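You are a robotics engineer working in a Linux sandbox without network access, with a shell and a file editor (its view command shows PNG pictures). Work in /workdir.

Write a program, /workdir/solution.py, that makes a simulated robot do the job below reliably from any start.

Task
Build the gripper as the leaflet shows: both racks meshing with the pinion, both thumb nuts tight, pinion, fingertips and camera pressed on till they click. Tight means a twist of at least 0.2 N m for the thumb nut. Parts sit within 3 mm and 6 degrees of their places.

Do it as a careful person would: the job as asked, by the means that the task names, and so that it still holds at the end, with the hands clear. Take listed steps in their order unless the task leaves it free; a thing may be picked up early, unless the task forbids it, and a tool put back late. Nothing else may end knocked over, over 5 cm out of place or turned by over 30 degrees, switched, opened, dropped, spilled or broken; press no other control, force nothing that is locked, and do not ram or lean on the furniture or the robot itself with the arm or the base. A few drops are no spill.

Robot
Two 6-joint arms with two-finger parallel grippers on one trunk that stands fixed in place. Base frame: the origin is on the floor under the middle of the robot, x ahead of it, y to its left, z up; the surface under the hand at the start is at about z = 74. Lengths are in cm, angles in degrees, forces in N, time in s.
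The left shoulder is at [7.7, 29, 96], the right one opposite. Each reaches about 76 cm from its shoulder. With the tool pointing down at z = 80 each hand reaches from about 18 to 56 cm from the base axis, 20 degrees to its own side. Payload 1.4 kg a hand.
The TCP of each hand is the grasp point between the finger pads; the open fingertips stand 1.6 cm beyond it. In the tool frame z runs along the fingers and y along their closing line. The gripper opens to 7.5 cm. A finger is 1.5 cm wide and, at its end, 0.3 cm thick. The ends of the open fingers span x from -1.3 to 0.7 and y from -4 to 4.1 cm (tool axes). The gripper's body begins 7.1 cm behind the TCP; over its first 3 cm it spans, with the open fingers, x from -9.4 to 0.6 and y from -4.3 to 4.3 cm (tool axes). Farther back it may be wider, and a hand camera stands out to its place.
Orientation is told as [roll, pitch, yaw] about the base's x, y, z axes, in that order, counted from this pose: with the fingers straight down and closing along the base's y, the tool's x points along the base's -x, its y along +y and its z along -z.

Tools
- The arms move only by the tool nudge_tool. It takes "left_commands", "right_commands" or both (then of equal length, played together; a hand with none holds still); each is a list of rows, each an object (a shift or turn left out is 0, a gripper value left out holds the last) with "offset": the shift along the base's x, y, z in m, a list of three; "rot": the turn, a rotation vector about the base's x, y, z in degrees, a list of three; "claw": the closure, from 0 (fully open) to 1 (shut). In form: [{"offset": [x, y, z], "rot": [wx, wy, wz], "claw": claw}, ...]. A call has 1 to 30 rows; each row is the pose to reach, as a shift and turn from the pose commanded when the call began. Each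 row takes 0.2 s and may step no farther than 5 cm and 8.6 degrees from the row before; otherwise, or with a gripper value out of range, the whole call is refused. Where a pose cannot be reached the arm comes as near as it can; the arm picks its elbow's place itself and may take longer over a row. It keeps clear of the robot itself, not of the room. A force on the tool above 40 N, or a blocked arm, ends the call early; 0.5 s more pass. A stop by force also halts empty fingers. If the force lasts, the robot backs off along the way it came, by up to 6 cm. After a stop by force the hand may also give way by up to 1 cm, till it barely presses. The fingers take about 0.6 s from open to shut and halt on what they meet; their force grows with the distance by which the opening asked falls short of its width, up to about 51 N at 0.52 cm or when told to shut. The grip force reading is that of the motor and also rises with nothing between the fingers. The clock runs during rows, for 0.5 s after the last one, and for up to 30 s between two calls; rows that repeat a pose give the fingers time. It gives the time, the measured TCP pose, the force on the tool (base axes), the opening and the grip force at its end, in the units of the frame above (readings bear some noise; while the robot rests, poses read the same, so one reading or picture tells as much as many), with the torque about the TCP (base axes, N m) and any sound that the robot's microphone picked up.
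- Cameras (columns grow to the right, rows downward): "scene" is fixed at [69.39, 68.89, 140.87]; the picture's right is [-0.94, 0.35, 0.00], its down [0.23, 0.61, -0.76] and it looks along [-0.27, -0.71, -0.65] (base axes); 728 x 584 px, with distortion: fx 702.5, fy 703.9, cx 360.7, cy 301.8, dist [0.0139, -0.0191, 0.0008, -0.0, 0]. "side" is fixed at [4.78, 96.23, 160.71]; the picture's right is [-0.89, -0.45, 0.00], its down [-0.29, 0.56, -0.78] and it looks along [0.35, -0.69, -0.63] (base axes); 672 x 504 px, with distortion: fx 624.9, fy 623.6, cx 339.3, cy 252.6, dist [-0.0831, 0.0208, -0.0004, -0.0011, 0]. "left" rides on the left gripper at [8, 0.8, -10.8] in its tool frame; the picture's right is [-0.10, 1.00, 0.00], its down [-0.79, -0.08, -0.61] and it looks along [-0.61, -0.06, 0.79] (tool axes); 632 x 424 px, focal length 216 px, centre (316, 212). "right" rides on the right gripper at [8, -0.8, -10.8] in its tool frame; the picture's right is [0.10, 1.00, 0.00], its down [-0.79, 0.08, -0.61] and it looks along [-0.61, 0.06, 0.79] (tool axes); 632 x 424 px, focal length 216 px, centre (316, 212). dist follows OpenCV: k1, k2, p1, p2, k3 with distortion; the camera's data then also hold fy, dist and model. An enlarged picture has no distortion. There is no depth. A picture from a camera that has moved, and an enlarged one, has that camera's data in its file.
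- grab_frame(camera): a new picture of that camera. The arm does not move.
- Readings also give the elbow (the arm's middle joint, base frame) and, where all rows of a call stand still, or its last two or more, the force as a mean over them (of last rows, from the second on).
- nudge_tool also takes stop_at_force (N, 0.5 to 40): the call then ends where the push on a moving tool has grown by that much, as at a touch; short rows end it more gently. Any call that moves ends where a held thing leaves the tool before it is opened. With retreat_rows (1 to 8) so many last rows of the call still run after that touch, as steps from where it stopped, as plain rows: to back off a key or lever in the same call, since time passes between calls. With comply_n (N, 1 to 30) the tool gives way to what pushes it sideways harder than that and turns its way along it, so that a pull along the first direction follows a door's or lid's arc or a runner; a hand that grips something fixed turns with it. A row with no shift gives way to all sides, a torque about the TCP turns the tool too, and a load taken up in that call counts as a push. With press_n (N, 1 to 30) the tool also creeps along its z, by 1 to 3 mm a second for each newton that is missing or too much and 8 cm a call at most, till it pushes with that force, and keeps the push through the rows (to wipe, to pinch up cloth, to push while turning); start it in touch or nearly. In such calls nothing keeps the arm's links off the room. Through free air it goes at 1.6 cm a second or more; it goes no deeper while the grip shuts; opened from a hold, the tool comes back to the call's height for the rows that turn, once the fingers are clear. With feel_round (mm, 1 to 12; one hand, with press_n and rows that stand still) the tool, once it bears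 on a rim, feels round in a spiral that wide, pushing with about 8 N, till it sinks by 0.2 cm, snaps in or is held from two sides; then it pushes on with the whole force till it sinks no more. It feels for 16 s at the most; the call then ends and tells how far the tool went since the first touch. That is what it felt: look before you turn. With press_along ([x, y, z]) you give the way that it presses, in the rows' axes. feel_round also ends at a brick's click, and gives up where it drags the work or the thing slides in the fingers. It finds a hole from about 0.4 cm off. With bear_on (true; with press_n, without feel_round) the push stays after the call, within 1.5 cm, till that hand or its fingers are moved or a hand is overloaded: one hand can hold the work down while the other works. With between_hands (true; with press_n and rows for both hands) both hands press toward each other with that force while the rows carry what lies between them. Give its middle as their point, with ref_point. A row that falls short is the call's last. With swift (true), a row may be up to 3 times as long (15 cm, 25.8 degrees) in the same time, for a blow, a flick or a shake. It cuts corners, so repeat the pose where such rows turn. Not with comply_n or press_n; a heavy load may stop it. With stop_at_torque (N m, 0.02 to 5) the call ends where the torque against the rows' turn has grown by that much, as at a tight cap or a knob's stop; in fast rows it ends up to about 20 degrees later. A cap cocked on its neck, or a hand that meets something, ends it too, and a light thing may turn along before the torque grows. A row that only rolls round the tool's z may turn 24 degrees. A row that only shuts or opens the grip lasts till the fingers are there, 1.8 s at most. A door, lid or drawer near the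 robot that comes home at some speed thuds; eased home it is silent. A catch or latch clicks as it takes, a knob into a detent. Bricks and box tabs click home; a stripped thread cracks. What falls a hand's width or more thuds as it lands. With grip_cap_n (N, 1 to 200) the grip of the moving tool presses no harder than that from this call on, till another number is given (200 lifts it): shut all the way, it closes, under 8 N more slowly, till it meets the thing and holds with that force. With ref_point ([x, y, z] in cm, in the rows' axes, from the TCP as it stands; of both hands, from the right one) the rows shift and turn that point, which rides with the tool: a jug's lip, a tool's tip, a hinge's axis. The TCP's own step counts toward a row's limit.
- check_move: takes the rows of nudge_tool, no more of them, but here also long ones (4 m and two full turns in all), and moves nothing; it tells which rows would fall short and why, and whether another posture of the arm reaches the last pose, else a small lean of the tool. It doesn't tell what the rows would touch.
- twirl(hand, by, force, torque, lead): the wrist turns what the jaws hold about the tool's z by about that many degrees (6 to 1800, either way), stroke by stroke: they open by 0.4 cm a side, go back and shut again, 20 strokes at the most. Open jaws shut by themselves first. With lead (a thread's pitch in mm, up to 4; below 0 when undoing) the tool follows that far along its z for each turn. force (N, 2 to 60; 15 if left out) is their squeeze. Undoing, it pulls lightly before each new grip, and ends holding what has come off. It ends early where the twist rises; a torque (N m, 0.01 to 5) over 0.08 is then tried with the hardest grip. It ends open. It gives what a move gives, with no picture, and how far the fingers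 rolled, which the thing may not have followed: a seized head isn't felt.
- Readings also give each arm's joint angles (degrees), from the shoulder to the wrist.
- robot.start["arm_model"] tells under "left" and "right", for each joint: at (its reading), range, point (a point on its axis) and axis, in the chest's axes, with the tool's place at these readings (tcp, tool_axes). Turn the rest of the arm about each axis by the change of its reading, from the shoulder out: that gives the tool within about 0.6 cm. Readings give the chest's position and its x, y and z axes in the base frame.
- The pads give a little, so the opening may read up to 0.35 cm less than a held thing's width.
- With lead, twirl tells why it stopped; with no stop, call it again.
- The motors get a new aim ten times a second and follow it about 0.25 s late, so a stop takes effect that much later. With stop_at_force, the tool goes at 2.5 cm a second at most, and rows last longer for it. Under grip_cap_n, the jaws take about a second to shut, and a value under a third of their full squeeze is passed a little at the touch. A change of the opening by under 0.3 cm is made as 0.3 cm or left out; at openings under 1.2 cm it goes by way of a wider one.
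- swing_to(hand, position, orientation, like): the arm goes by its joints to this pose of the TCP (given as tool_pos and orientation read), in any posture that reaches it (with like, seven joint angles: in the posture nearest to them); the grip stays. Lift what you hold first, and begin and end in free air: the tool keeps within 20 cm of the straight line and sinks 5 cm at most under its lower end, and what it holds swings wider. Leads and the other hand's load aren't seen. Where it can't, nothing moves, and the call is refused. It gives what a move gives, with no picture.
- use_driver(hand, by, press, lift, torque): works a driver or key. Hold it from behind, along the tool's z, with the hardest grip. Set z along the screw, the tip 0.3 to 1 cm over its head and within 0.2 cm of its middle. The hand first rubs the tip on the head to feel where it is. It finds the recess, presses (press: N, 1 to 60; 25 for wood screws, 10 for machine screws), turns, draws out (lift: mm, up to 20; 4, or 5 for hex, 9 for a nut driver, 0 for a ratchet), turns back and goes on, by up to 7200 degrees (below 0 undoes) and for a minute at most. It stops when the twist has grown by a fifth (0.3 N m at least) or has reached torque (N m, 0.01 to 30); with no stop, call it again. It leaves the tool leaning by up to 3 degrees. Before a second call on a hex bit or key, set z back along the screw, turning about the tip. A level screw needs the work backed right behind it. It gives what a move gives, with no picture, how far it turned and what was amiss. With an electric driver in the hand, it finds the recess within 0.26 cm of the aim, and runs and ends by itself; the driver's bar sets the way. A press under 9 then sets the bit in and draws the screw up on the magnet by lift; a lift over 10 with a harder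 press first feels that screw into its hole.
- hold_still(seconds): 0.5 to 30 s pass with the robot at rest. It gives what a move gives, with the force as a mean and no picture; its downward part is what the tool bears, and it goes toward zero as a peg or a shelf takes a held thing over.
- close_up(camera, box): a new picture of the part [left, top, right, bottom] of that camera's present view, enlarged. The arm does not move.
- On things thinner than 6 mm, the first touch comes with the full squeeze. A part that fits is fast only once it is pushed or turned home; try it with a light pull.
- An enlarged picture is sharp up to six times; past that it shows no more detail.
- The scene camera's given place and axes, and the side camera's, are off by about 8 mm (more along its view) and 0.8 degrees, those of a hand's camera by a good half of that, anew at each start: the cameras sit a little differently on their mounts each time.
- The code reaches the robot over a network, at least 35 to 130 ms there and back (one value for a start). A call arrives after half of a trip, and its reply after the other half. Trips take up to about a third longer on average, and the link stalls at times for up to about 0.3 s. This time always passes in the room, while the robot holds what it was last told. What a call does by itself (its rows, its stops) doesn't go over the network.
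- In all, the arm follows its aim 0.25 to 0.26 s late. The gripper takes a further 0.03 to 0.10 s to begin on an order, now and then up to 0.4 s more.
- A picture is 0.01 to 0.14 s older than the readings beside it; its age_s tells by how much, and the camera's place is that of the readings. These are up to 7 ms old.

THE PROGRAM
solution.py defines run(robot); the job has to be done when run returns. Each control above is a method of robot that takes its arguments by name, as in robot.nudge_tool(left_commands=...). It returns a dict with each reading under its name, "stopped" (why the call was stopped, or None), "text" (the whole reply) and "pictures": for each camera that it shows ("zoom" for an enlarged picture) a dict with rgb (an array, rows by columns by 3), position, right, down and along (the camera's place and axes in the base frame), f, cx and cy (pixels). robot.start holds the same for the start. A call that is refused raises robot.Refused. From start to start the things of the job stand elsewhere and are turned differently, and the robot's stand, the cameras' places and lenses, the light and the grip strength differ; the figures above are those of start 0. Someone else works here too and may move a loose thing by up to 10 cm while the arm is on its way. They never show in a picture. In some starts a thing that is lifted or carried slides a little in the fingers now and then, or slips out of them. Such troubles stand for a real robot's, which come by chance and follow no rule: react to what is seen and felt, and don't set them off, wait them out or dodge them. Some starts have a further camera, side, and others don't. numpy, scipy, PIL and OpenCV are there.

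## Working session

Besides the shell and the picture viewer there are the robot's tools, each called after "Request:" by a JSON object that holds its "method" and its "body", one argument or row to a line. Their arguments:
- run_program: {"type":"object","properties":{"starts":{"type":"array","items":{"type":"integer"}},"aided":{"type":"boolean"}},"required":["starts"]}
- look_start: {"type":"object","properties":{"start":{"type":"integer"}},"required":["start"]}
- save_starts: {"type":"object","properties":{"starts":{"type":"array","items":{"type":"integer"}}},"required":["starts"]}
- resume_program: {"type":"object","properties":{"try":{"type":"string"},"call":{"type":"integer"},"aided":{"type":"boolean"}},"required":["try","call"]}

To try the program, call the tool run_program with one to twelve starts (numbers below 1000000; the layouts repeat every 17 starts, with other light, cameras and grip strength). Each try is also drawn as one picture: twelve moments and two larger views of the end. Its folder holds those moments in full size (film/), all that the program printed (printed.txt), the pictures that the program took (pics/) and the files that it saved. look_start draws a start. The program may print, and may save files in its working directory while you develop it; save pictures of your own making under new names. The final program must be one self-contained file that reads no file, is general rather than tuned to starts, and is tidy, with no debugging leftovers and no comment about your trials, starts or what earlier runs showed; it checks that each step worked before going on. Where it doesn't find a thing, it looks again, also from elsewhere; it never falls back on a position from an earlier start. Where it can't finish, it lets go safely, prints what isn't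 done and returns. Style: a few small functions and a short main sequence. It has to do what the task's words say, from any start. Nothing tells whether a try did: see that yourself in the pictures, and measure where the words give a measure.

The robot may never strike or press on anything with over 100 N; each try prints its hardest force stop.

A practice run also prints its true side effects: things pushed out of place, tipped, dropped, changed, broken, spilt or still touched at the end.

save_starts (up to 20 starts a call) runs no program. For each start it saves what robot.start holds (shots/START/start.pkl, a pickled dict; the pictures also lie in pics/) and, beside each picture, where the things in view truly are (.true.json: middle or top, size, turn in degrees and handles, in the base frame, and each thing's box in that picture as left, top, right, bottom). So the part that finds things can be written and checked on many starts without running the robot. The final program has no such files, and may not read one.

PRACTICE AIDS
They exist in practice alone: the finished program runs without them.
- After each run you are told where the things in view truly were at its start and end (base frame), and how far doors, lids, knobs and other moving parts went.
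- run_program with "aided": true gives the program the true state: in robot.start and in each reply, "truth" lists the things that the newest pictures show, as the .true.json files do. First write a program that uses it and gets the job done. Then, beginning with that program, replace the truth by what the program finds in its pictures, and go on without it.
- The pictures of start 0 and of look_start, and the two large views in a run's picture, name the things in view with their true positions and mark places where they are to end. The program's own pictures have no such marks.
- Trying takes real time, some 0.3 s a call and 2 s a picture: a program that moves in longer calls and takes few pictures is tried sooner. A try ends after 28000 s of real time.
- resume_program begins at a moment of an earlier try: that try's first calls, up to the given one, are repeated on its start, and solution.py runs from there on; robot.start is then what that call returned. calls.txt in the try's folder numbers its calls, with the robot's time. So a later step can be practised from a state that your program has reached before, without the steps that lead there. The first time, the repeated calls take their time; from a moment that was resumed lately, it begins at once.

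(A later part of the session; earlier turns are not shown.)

View /workdir/leaflet.png

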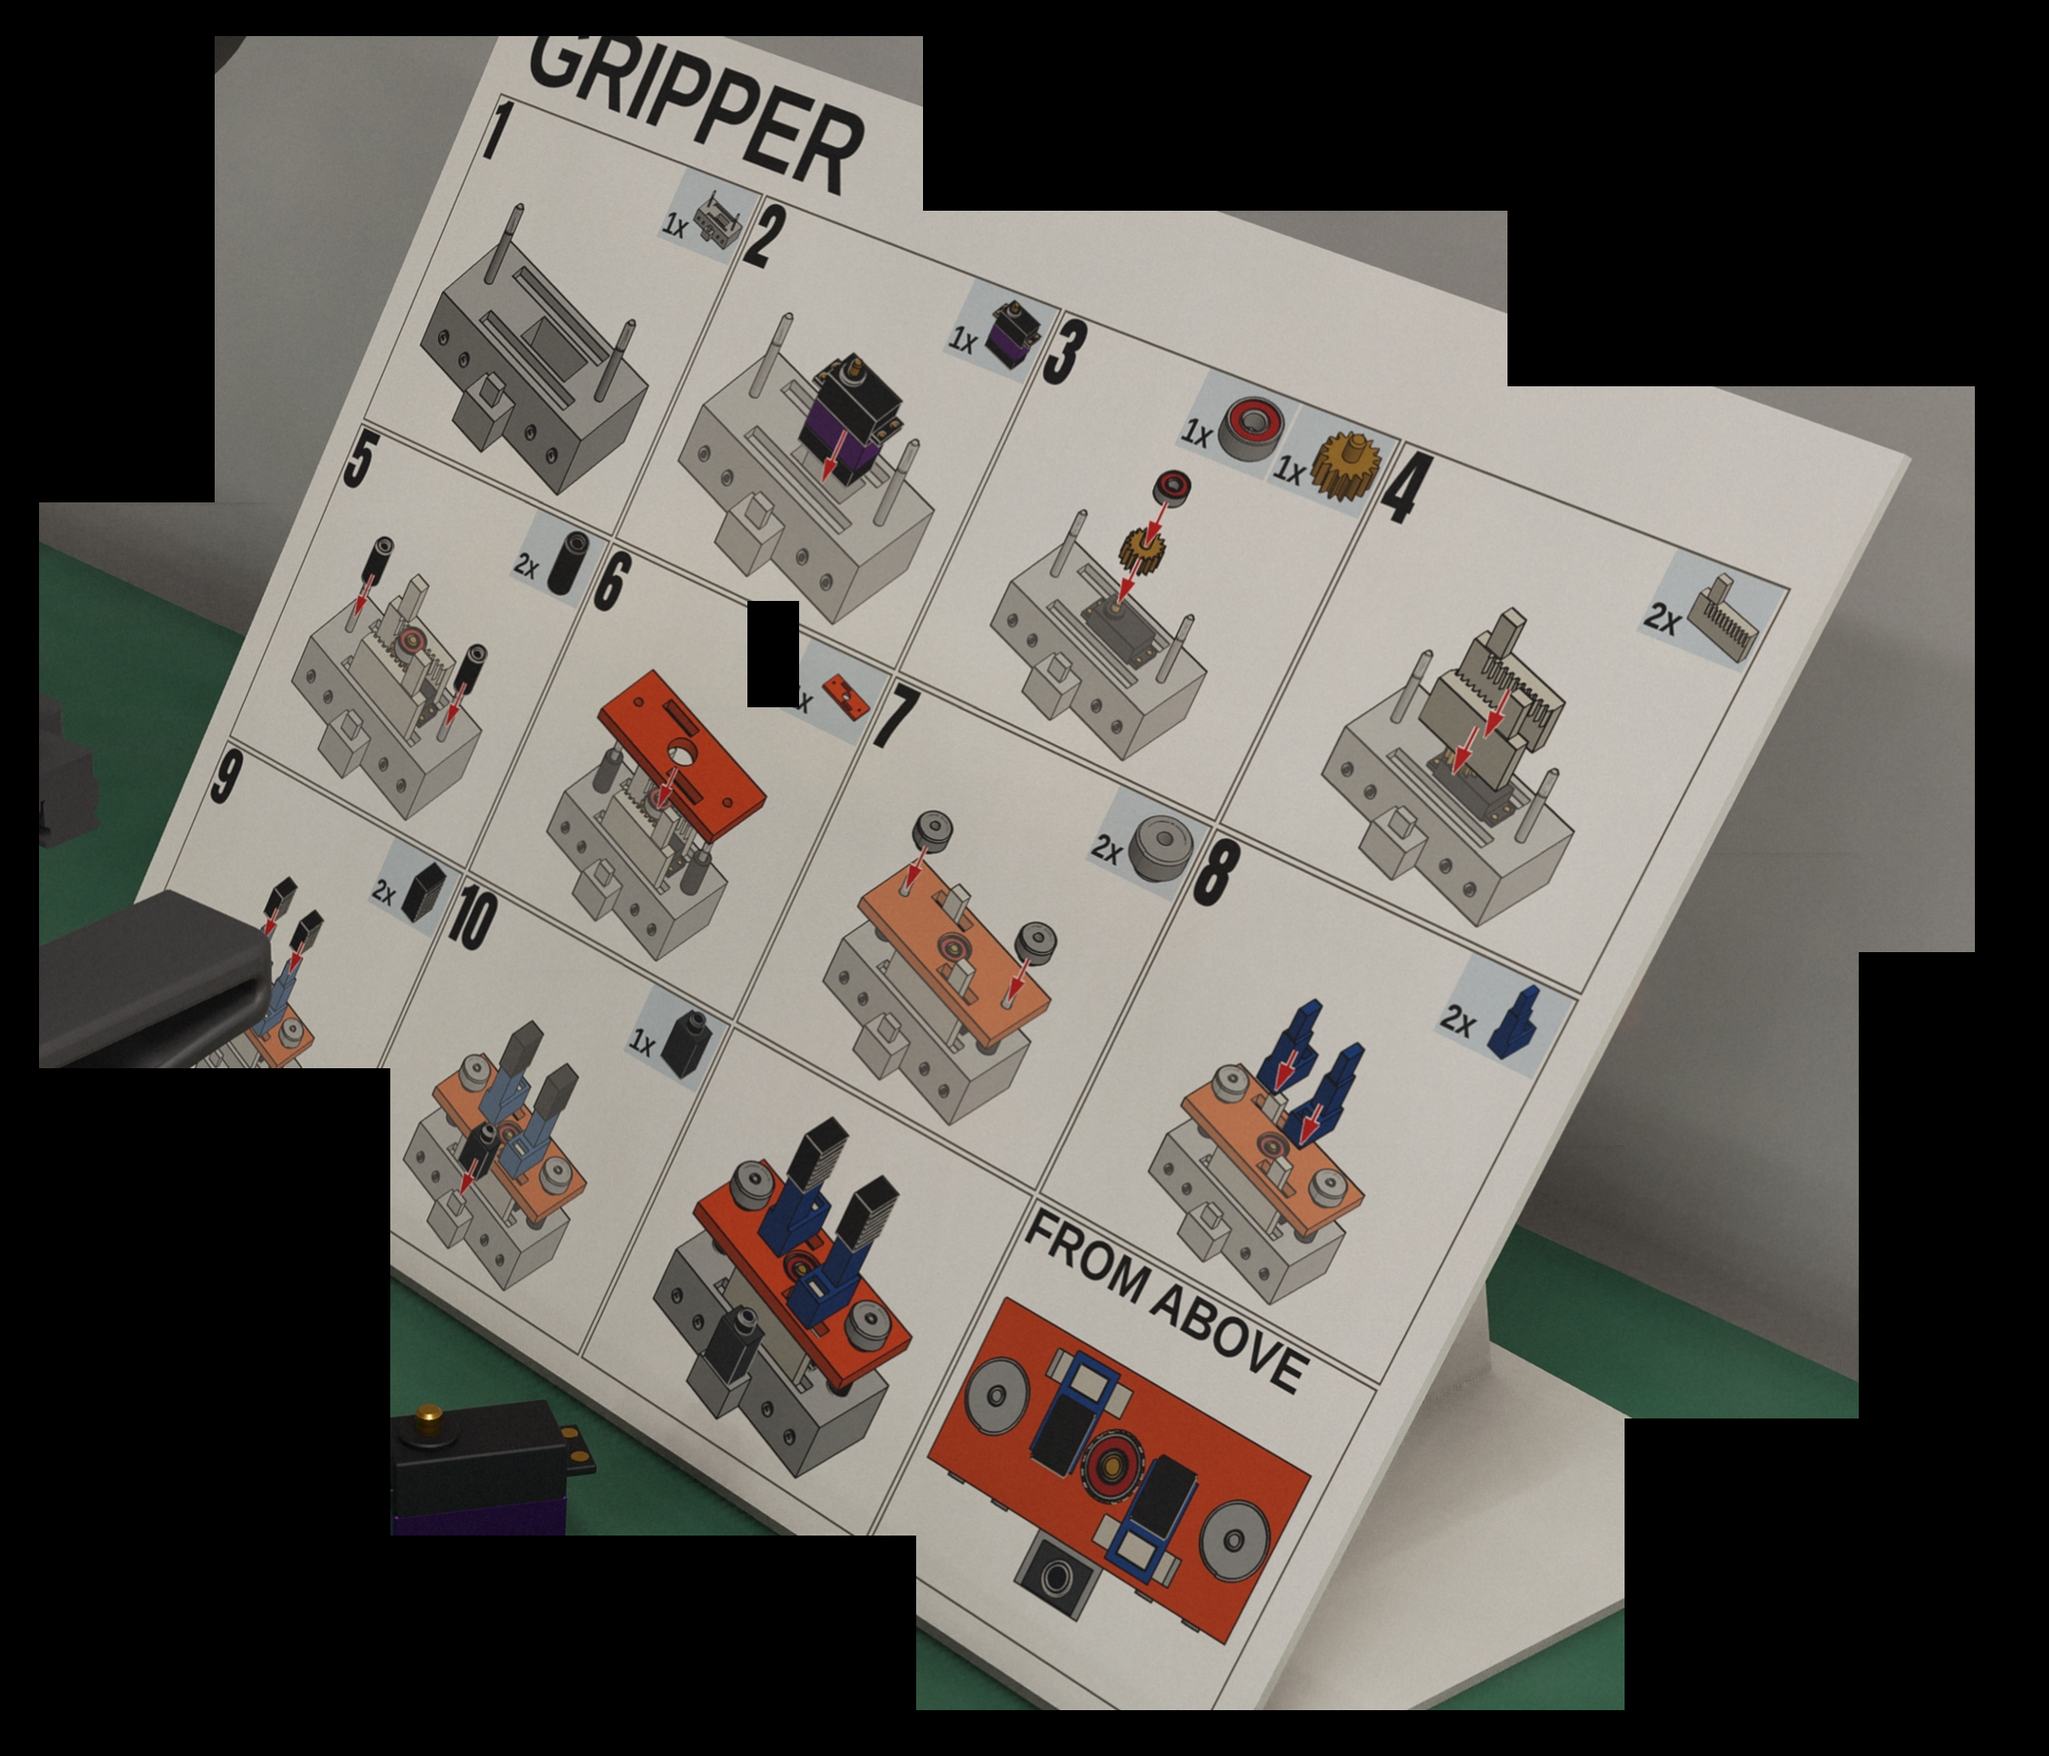

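```bash
cd /workdir && ls && wc -l src/*.py
```

```text
build.py
data
dev
leaflet.png
m.png
pics
runs
shots
solution.py
src
src_036
src_037
src_039
start0
  270 src/a_geo.py
  194 src/b_vis.py
  314 src/c_arm.py
  156 src/d_world.py
  405 src/e_find.py
  235 src/f_plan.py
  313 src/g_job.py
 1887 total
```

```bash
cd /workdir && cat src/a_*.py src/b_*.py
```

```text
"""Builds the gripper of the leaflet from the parts that lie on the table.

The hand cameras fit edge models of the parts, first to find them, then to line the held part up
with its seat. Lengths are in cm and angles in radians; poses are 4 x 4 matrices.
"""
from collections import Counter
from contextlib import suppress
from functools import cache
from itertools import islice, product

import cv2
import numpy as np
from scipy.optimize import least_squares
from scipy.spatial import ConvexHull
from scipy.spatial.distance import cdist
from scipy.spatial.transform import Rotation

X, Y, Z = np.eye(3)
DEG = np.pi / 180
TABLE = 74.0


class Trouble(Exception):
    """A step did not work out."""


# ---------------------------------------------------------------- poses

def unit(v):
    return v / (np.linalg.norm(v, axis=-1, keepdims=True) + 1e-12)


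def pose(at=(0, 0, 0), turn=(0, 0, 0)):
    """The pose with this position and rotation vector (or rotation matrix)."""
    turn = np.asarray(turn, float)
    T = np.eye(4)
    T[:3, :3] = turn if turn.ndim == 2 else cv2.Rodrigues(turn)[0]
    T[:3, 3] = at
    return T


def spin(degrees, axis=Z):
    return pose(turn=degrees * DEG * axis)


def inv(T):
    return pose(-T[:3, :3].T @ T[:3, 3], T[:3, :3].T)


def apply(T, points):
    return points @ T[:3, :3].T + T[:3, 3]


def rotvec(R):
    return Rotation.from_matrix(R[:3, :3]).as_rotvec()


def change(A, B):
    """Shift and turn from pose A to pose B, in A's axes."""
    D = inv(A) @ B
    return np.r_[D[:3, 3], rotvec(D)]


def error(A, B):
    """Shift and turn from pose A to pose B, in the base axes."""
    return np.r_[B[:3, 3] - A[:3, 3], rotvec(B[:3, :3] @ A[:3, :3].T)]


def raised(T, height):
    return pose(height * Z) @ T


def level(T):
    """The pose turned by the least angle that brings its steepest axis upright."""
    k = np.abs(T[2, :3]).argmax()
    axis = T[:3, k] * np.sign(T[2, k])
    return pose(T[:3, 3], spin(np.arccos(min(axis[2], 1)) / DEG, unit(np.cross(axis, Z)))[:3, :3] @ T[:3, :3])


def turned(axis, angle, v):
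    """Vectors v turned about one axis, each by its own angle."""
    c, s = np.cos(angle)[..., None], np.sin(angle)[..., None]
    return v * c + np.cross(axis, v) * s + axis * (v @ axis)[..., None] * (1 - c)


def angle_about(axis, a, b):
    return np.arctan2(np.cross(a, b) @ axis, (a * b).sum(-1) - (a @ axis) * (b @ axis))


# ---------------------------------------------------------------- shapes of the parts

def rect(x0, x1, y0, y1):
    return np.array([[x0, y0], [x1, y0], [x1, y1], [x0, y1]], float)


def ring(r, n, x=0, y=0):
    a = np.arange(n) * 2 * np.pi / n
    return np.c_[x + r * np.cos(a), y + r * np.sin(a)]


class Shape:
    """A thing as convex solids and as points along its edges.

    A row of `points` holds the centre of the edge's rounding, the edge's direction, the normals of
    its two faces, the rounding's radius, and whether the edge shows only as an outline.
    """

    def __init__(self, step=0.08):
        self.step, self.points, self.solids, self.planes = step, np.zeros((0, 14)), [], []

    def edge(self, a, b, n1, n2, round_=0, outline=False):
        a, b, n1, n2 = (np.array(v, float) for v in (a, b, n1, n2))
        length = np.linalg.norm(b - a)
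        spare = 0 if outline else min(round_ + 0.03, length / 4)
        n = max(1, round((length - 2 * spare) / self.step))
        along = spare + (length - 2 * spare) * (np.arange(n)[:, None] + 0.5) / n
        centres = a + unit(b - a) * along - round_ * (n1 + n2) / (1 + n1 @ n2)
        rest = np.tile(np.r_[unit(b - a), n1, n2, round_, outline], (n, 1))
        self.points = np.vstack([self.points, np.c_[centres, rest]])
        return self

    def rim(self, corners, z, up=1, side=1, round_=0, closed=True):
        """A level polygon of edges; `up` -1 on an underside, `side` -1 round a hole."""
        for a, b in zip(corners if closed else corners[:-1], np.roll(corners, -1, 0)):
            self.edge([*a, z], [*b, z], up * Z, side * unit(np.cross([*(b - a), 0], Z)), round_)
        return self

    def circle(self, r, z, x=0, y=0, up=1, side=1, round_=0):
        n = max(16, round(2 * np.pi * r / self.step))
        out, top = np.c_[ring(1, n), np.zeros(n)], np.tile(up * Z, (n, 1))
        centres = [x, y, z] + out * r - round_ * (top + side * out)
        rows = np.c_[centres, np.cross(Z, out), top, side * out, np.full(n, round_), np.zeros(n)]
        self.points = np.vstack([self.points, rows])
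        return self

    def uprights(self, corners, z0, z1, round_=0, outline=False):
        normals = unit(np.cross(np.c_[np.roll(corners, -1, 0) - corners, np.zeros(len(corners))], Z))
        for p, n1, n2 in zip(corners, np.roll(normals, 1, 0), normals):
            self.edge([*p, z0], [*p, z1], n1, n2, round_, outline)
        return self

    def prism(self, corners, z0, z1):
        return self.hull([[*p, z] for z in (z0, z1) for p in corners])

    def box(self, x0, x1, y0, y1, z0, z1, round_=0, foot=False):
        corners = rect(x0, x1, y0, y1)
        self.rim(corners, z1, round_=round_).uprights(corners, z0, z1, round_)
        cut = 0.6 * round_ * (round_ > 0.07)
        self.hull([[x - dx * np.sign(x - corners[:, 0].mean()), y - dy * np.sign(y - corners[:, 1].mean()), z]
                   for x, y in corners for dx, dy, z in ((0, cut, z0), (cut, 0, z0), (0, cut, z1 - cut), (cut, 0, z1 - cut), (cut, cut, z1))])
        return self.rim(corners, z0, -1, round_=round_) if foot else self

    def rod(self, r, z0, z1, x=0):
        return self.uprights(rect(x - r, x + r, -r, r), z0, z1, r, True).prism(ring(r, 12, x), z0, z1)

    def hull(self, vertices):
        self.solids.append(np.array(vertices, float))
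        self.planes.append(np.unique(ConvexHull(vertices).equations.round(5), axis=0))
        self.vertices = np.vstack(self.solids)
        self.middle = (self.vertices.min(0) + self.vertices.max(0)) / 2
        self.radius = np.linalg.norm(self.vertices - self.middle, axis=1).max()
        return self

    def cloud(self):
        """Points about a centimetre apart that fill the boxes round the solids."""
        return np.vstack([list(product(*(np.linspace(a, b, int(b - a) + 2) for a, b in zip(solid.min(0), solid.max(0)))))
                          for solid in self.solids])

    def distance(self, points):
        """Roughly how far outside the shape these points lie."""
        return np.min([(points @ planes[:, :3].T + planes[:, 3]).max(-1) for planes in self.planes], 0)


def body_shape():
    s = Shape(0.12).box(-6.6, 6.6, -2.9, 2.9, 0, 3.14)
    s.rim(rect(-1.06, 3.06, -1.05, 1.05), 3.14, side=-1).rim(rect(-3.65, 4.42, -2.41, -1.34), 3.14, side=-1)
    s.rim(np.array([[3.65, 2.41], [-4.42, 2.41], [-4.42, 1.34], [3.2, 1.34]]), 3.14, side=-1, closed=False)
    for x in (-5.2, 5.2):
        s.rod(0.295, 3.14, 7.4, x).circle(0.2, 7.5, x)
    return s.box(-1.39, 1.39, -4.8, -2.8, 0, 1.72).box(-0.59, 0.59, -4.2, -3.66, 1.72, 2.82, 0.03)


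def servo_shape():
    s = Shape().box(-1, 3, -1, 1, 0, 3.75, 0.06, True).box(-1.7, 3.7, -0.9, 0.9, 2.8, 3.05, 0.03, True)
    for x, y in product((-1.4, 3.41), (-0.5, 0.5)):
        s.circle(0.205, 3.05, x, y)
    return s.rod(0.66, 3.75, 3.9).circle(0.66, 3.9).rod(0.29, 3.9, 4.33).circle(0.22, 4.4)


def pinion_shape():
    s = Shape(0.06)
    for k, side in product(range(16), (1, -1)):
        flank = np.array([[1.02, -0.158 * side, 0], [1.35, -0.054 * side, 0]])[::side]
        s.rim(apply(spin(22.5 * k), flank)[:, :2], 1.0, closed=False)
    return s.prism(ring(1.35, 16), 0, 1.0).rod(0.38, 1.0, 1.7).circle(0.285, 1.79)


def bearing_shape():
    s = Shape(0.06).rod(1.1, 0.04, 0.64).circle(1.1, 0.64).circle(1.1, 0.04, up=-1)
    return s.circle(0.922, 0.68).circle(0.568, 0.68)


def rack_shape():
    s = Shape().box(-3.2, 3.2, -0.486, 0.486, 0, 2.69, 0.04, True)
    s.box(1.22, 2.36, -0.405, 0.405, 2.6, 4.81, 0.06)
    for x, side in product(-3.007 + 0.4712 * np.arange(11), (1, -1)):
        s.rim(np.array([[x + 0.16 * side, 0.486], [x + 0.042 * side, 0.83]])[::side], 2.69, closed=False)
    return s.prism(rect(-3.15, 1.85, 0.4, 0.8), 1.83, 2.69)


def spacer_shape():
    s = Shape(0.05).rod(0.7, 0, 2.3).circle(0.7, 2.3, round_=0.03).circle(0.7, 0, up=-1, round_=0.03)
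    return s.circle(0.33, 2.24, side=-1).circle(0.33, 0.06, up=-1, side=-1)


def cover_shape():
    s = Shape(0.12).box(-6.6, 6.6, -2.9, 2.9, 0, 0.65, foot=True).circle(1.18, 0.65, side=-1)
    for k in (1, -1):
        s.circle(0.36, 0.65, k * 5.2, side=-1).rim(k * rect(-3.85, -0.55, 1.37, 2.35), 0.65, side=-1)
    return s


def nut_shape():
    s = Shape(0.06).rod(1.25, 0.49, 1.2).circle(1.25, 1.2).circle(1.25, 0.49, up=-1)
    return s.circle(1.15, 1.3).circle(0.32, 1.3, side=-1).prism(ring(0.8, 12), 0, 1.3)


def finger_shape():
    s = Shape().box(-0.95, 0.95, -0.75, 2.76, 0, 1.6, 0.02, True)
    s.rim(rect(-0.635, 0.635, -0.435, 0.435), 1.6, side=-1)
    return s.box(-0.645, 0.645, 0.99, 2.76, 1.5, 3.97, 0.06).box(-0.4, 0.4, 1.085, 2.66, 3.9, 6.0, 0.06)


def tip_shape():
    sleeve = rect(-0.745, 0.745, -1.145, 1.145)
    s = Shape(0.05).rim(sleeve, 0, -1).uprights(sleeve, 0, 2.05).prism(sleeve, 0, 2.05)
    s.rim(sleeve[:2], 2.04, closed=False).rim(sleeve[2:], 2.04, closed=False).rim(rect(-0.43, 0.43, -0.83, 0.83), 0, -1, -1)
    return s.box(-0.745, 0.745, -1.145, 1.145, 2.11, 2.5, 0.17)


def camera_shape():
    sleeve = rect(-1.105, 1.105, -0.8, 0.8)
    s = Shape(0.06).rim(sleeve, 0, -1).uprights(sleeve, 0, 1.15).prism(sleeve, 0, 1.15)
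    s.rim(rect(-0.63, 0.63, -0.33, 0.33), 0, -1, -1).box(-1.1, 1.1, -0.795, 0.795, 1.15, 2.6, 0.08)
    return s.rod(0.585, 2.6, 3.17).circle(0.585, 3.21, round_=0.04)


def jaws_shape(gap):
    """The robot's two fingers in the tool frame."""
    s = Shape(0.1)
    for k in (1, -1):
        def line(xs, thickness=(0, 0, 0)):
            return [np.array([x, k * (gap / 2 + t), z]) for x, t, z in zip(xs, thickness, (1.53, -1.19, -4.3))]
        front, back = line((0.61, 0.66, 0.66)), line((-0.59, -2.57, -4.33))
        outer = line((0.66, 0.64, 0.64), (0.26, 0.76, 2.03))
        for i in (0, 1):
            s.edge(*back[i:i + 2], -k * Y, [-0.8, 0, 0.6]).edge(*front[i:i + 2], -k * Y, X, outline=True)
            s.edge(*outer[i:i + 2], X, unit(np.array([-0.1, k, 0.4])))
            s.hull(front[i:i + 2] + outer[i:i + 2] + back[i:i + 2] + [back[i] + k * 0.25 * Y, back[i + 1] + k * 0.5 * Y])
        s.edge(front[0], back[0], -k * Y, Z).edge(front[0], outer[0], X, Z)
        s.prism(rect(-9.4, 0.7, *sorted((k * gap / 2, k * (gap / 2 + 2.6)))), -7.1, -4.3)
    return s.prism(rect(-9.4, 1.0, -6, 6), -10, -6.4)


SHAPES = dict(body=body_shape(), servo=servo_shape(), pinion=pinion_shape(), bearing=bearing_shape(),
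              rack=rack_shape(), spacer=spacer_shape(), cover=cover_shape(), nut=nut_shape(),
              finger=finger_shape(), tip=tip_shape(), camera=camera_shape())
STANDS = dict(bearing=(1.2, Shape().rod(1.7, -1.2, -0.75).rod(0.6, -0.75, 0).rod(0.35, 0, 0.5)),
              cover=(1.4, Shape().box(-5.4, 5.4, -3.6, 3.6, -1.4, -0.9).box(-4, -2.8, -3.5, 3.5, -0.9, 0)
                     .box(2.8, 4, -3.5, 3.5, -0.9, 0)))
# ---------------------------------------------------------------- fitting shapes to pictures

class Picture:
    """A camera's picture, with the camera's pose in the base frame."""

    def __init__(self, data, camera=None):
        self.rgb = data["rgb"]
        self.f, self.centre = data["f"], np.array([data["cx"], data["cy"]]) - 0.5
        self.size = np.array(self.rgb.shape[1::-1])
        axes = Rotation.from_matrix(np.array([data["right"], data["down"], data["along"]]).T)
        self.camera = pose(data["position"], axes.as_matrix()) if camera is None else camera
        self.smooth = cv2.GaussianBlur(self.rgb.astype(np.float32), (0, 0), 0.8)
        self.blockers, self.maps = [], {}

    def pixels(self, points):
        local = apply(inv(self.camera), points)
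        return local[..., :2] / np.maximum(local[..., 2:], 0.1) * self.f + self.centre

    def on_plane(self, uv, z):
        """Where the rays through these pixels meet the level plane at height z."""
        uv = np.asarray(uv, float)
        rays = np.concatenate([(uv - self.centre) / self.f, np.ones_like(uv[..., :1])], -1) @ self.camera[:3, :3].T
        return self.camera[:3, 3] + rays * (z - self.camera[2, 3]) / np.minimum(rays[..., 2:], -1e-3)

    def hides(self, points, blockers):
        """Which points lie behind one of the (shape, pose, margin) blockers."""
        hidden = np.zeros(len(points), bool)
        for shape, T, margin in blockers:
            start = apply(inv(T), points)
            ray = apply(inv(T), self.camera[:3, 3]) - start
            for planes in shape.planes:
                rate = planes[:, :3] @ ray.T
                t = (margin - planes[:, 3:] - planes[:, :3] @ start.T) / np.where(rate == 0, 1e-9, rate)
                hidden |= np.where(rate < 0, t, 0).max(0) < np.where(rate >= 0, t, 1).min(0)
        return hidden

    def edges(self, shape, T, blockers=(), every=1):
        """The shape's edge points that are in sight: in the base frame, as pixels, and their normals there."""
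        E = shape.points[::every]
        centre, along, n1, n2 = E[:, :3], E[:, 3:6], E[:, 6:9], E[:, 9:12]
        view = unit(apply(inv(T), self.camera[:3, 3]) - centre)
        front1, front2 = (n1 * view).sum(1) > 0, (n2 * view).sum(1) > 0
        grazing = unit(np.cross(along, view))
        grazing *= np.sign((grazing * (n1 + n2)).sum(1))[:, None]
        points = apply(T, centre + E[:, 12:13] * np.where((front1 ^ front2)[:, None], grazing, unit(n1 + n2)))
        uv = self.pixels(points)
        seen = ((front1 ^ front2) | (front1 & front2 & (E[:, 13] == 0))) & ((uv > 3) & (uv < self.size - 4)).all(1)
        seen[seen] = ~self.hides(points[seen], [(shape, T, -0.025), *self.blockers, *blockers])
        points, uv = points[seen], uv[seen]
        d = unit(self.pixels(points + 0.01 * along[seen] @ T[:3, :3].T) - uv)
        return points, uv, np.c_[d[:, 1], -d[:, 0]]

    def steps(self, uv, normals, reach):
        """How far along each normal the likeliest colour step lies, and how much it counts."""
        s = np.arange(-int(reach) - 3, int(reach) + 4.0)
        grid = uv[:, None] + s[:, None] * normals[:, None]
        across = np.c_[-normals[:, 1], normals[:, 0]][:, None]
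        profile = sum(cv2.remap(self.smooth, (grid + k * across).astype(np.float32), None, cv2.INTER_LINEAR,
                                borderMode=cv2.BORDER_REPLICATE) for k in (-1.5, 0, 1.5)) / 3
        slope = np.linalg.norm(profile[:, 2:] - profile[:, :-2], axis=2) / 2
        slope *= np.sqrt(130 / (profile[:, 1:-1].mean((1, 2))[:, None] + 30))
        s, a, b, c = s[2:-2], slope[:, :-2], slope[:, 1:-1], slope[:, 2:]
        merit = np.where((b >= a) & (b > c) & (b > 1.5), b / (b + 6), 0) * np.exp(-0.5 * (s / (0.6 * reach)) ** 2)
        best = np.arange(len(uv)), merit.argmax(1)
        a, b, c = a[best], b[best], c[best]
        fraction = np.clip(0.5 * (a - c) / np.minimum(a - 2 * b + c, -1e-6), -0.5, 0.5)
        return s[best[1]] + fraction, np.where(merit[best] > 0, b / (b + 6), 0)

    def group_edges(self, shapes, T, blockers, every):
        """Like `edges`, for a rigid group of (shape, pose in the group)."""
        placed = [(shape, T @ at, 0.02) for shape, at in shapes]
        found = [self.edges(shape, at, [*blockers, *placed[:i], *placed[i + 1:]], every) for i, (shape, at, _) in enumerate(placed)]
        return (np.vstack(column) for column in zip(*found))

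    def misfit(self, shapes, T, blockers, reach):
        """A row for each edge point of the group: how far off it shows, its weight, and how the pose moves it."""
        points, uv, normals = self.group_edges(shapes, T, blockers, 1 + (reach > 6))
        if not len(points):
            return np.zeros((0, 8))
        local = apply(inv(self.camera), points)
        g = normals * self.f / local[:, 2:]
        g = np.c_[g, -(g * local[:, :2]).sum(1) / local[:, 2]] @ self.camera[:3, :3].T @ T[:3, :3]
        return np.column_stack([*self.steps(uv, normals, reach), g, np.cross(apply(inv(T), points), g)])

    def evidence(self, shape, T, blockers):
        """The length of the shape's edges that the picture bears out, less that of the others."""
        points, uv, normals = self.edges(shape, T, blockers)
        if len(points) < 12:
            return 0.0
        offset, weight = self.steps(uv, normals, 2)
        reach = 2.5 * shape.step
        crowd = (1 - cdist(uv, uv) * apply(inv(self.camera), points)[:, 2] / self.f / reach).clip(0).sum(1)
        return float(((weight * (np.abs(offset) < 1.3) - 0.25) / crowd).sum() * reach)

    def edge_maps(self, scale):
        """How strongly the shrunken picture shows an edge, for each of twelve directions."""
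        if scale not in self.maps:
            small = cv2.resize(self.smooth, None, fx=1 / scale, fy=1 / scale, interpolation=cv2.INTER_AREA)
            small = cv2.GaussianBlur(small, (0, 0), 0.6)
            gain = np.sqrt(130 / (small.mean(2, keepdims=True) + 30))
            gx, gy = (cv2.Sobel(small, -1, k, 1 - k, scale=1 / 8) * gain for k in (1, 0))
            maps = []
            for c, s in ring(1, 24)[:12]:
                g = np.linalg.norm(gx * c + gy * s, axis=2) - 1.5 * np.linalg.norm(gy * c - gx * s, axis=2)
                maps.append(cv2.GaussianBlur((g.clip(0) / (g.clip(0) + 6)).astype(np.float32), (0, 0), 0.8))
            self.maps[scale] = np.array(maps)
        return self.maps[scale]

    def slide(self, shapes, T, reach, blockers=(), level_=False):
        """Shifts the group across the view (or along the table) by up to `reach` to where its edges match best."""
        points, uv, normals = self.group_edges(shapes, T, blockers, 2)
        if len(points) < 8:
            return T, 0.0
        depth = apply(inv(self.camera), points)[:, 2].mean()
        scale = int(np.clip(np.ptp(uv, axis=0).max() / 45, 2, 6))
        r = int(reach * self.f / depth / scale) + 1
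        maps = np.pad(self.edge_maps(scale), ((0, 0), (r + 1, r + 1), (r + 1, r + 1)))
        k = np.round(np.arctan2(normals[:, 1], normals[:, 0]) * 12 / np.pi).astype(int) % 12
        u, v = np.round((uv + 0.5) / scale + 0.5).astype(int).T
        match = np.lib.stride_tricks.sliding_window_view(maps, (2 * r + 1, 2 * r + 1), (1, 2))[k, v, u].mean(0)
        moved = (np.array(np.unravel_index(match.argmax(), match.shape))[::-1] - r) * scale
        middle = points.mean(0)
        if level_:
            shift = self.on_plane(self.pixels(middle) + moved, middle[2]) - middle
        else:
            shift = self.camera[:3, :2] @ moved * depth / self.f
        return pose(shift) @ T, float(match.max())

    def silhouette(self, placed, scale=1):
        """Which pixels of the shrunken picture these (shape, pose, ...) cover."""
        mask = np.zeros(self.size[::-1] // scale, np.uint8)
        for shape, T, *_ in placed:
            for solid in shape.solids:
                corners = (self.pixels(apply(T, solid)) + 0.5) / scale - 0.5
                cv2.fillConvexPoly(mask, cv2.convexHull((corners.clip(-5000, 5000) * 8).astype(np.int32)), 1, shift=3)
        return mask

    def hues(self):
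        """How much green there is against red and against blue."""
        logs = np.log(cv2.GaussianBlur(self.smooth, (0, 0), 0.5 + self.f / 1000) + 4)
        return logs[..., 1] - logs[..., 0], logs[..., 1] - logs[..., 2]

    def mat(self):
        """Which pixels show the green mat."""
        if "mat" not in self.maps:
            against_red, against_blue = self.hues()
            green = self.maps["mat"] = (against_red > 0.13) & (against_blue > 0.04)
            if green.mean() > 0.02:
                bright = self.smooth[..., 1] > 0.22 * np.median(self.smooth[green, 1])
                green &= bright & (against_red > 0.42 * np.median(against_red[green]))
        return self.maps["mat"].astype(np.uint8)

    def on_grid(self, mask, points):
        """The mask's values where these points show in it; 0 outside the picture."""
        return cv2.remap(mask.astype(np.float32), self.pixels(points).clip(-9, 9999).astype(np.float32), None, cv2.INTER_LINEAR)

    def cut_out(self, shapes, T, standing, reach):
        """Shifts the shapes along the table by up to `reach`, to where they cover best what stands out from it."""
        scale = self.size[0] // standing.shape[1]
        mask = self.silhouette([(shape, T) for shape in shapes], scale)
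        band = cv2.dilate(mask, np.ones((7, 7), np.uint8)) - mask
        x, y, w, h = cv2.boundingRect(band)
        if mask.sum() < 10 or band.sum() < 10:
            return T, 0.0
        middle = apply(T, shapes[0].middle)
        r = int(reach * self.f / apply(inv(self.camera), middle)[2] / scale) + 1
        pattern = (mask / mask.sum() - band / band.sum())[y:y + h, x:x + w].astype(np.float32)
        match = cv2.matchTemplate(np.pad(standing, r)[y:y + h + 2 * r, x:x + w + 2 * r], pattern, cv2.TM_CCORR)
        _, best, _, at = cv2.minMaxLoc(match)
        return pose(self.on_plane(self.pixels(middle) + scale * (np.array(at) - r), middle[2]) - middle) @ T, best / 2


def fit(pictures, shapes, T, spread, reach=12, blockers=(), prior=None, axes=None):
    """Refines the pose T of a group whose edges show within `reach` pixels; gives it with a score from 0 to 1.

    `spread` tells how far it may shift and turn from the prior, along the group's or the given axes.
    """
    prior = T if prior is None else prior
    frame = np.kron(np.eye(2), np.eye(3) if axes is None else axes[:3, :3].T @ T[:3, :3])
    stiffness = frame.T @ np.diag(1 / np.square(spread)) @ frame
    for reach in [r for r in (24, 16, 12, 8, 5, 3, 2, 2) if r <= reach]:
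        rows = np.vstack([picture.misfit(shapes, T, blockers, reach) for picture in pictures])
        if len(rows) < 12:
            return T, 0.0
        offset, weight, J, x = rows[:, 0], rows[:, 1], rows[:, 2:], np.zeros(6)
        for width in (reach, 0.6 * reach, 0.4 * reach):
            w = weight / (1 + ((offset - J @ x) / width) ** 2) ** 2 / (1 + 0.3 * reach) ** 2
            x = np.linalg.solve(J.T @ (J * w[:, None]) + stiffness, J.T @ (w * offset) + stiffness @ change(T, prior))
        T = T @ pose(x[:3], x[3:])
    return T, float(np.mean(weight * (np.abs(offset - J @ x) < 1.3)))


def alone(name):
    return [(SHAPES[name], np.eye(4))]
```

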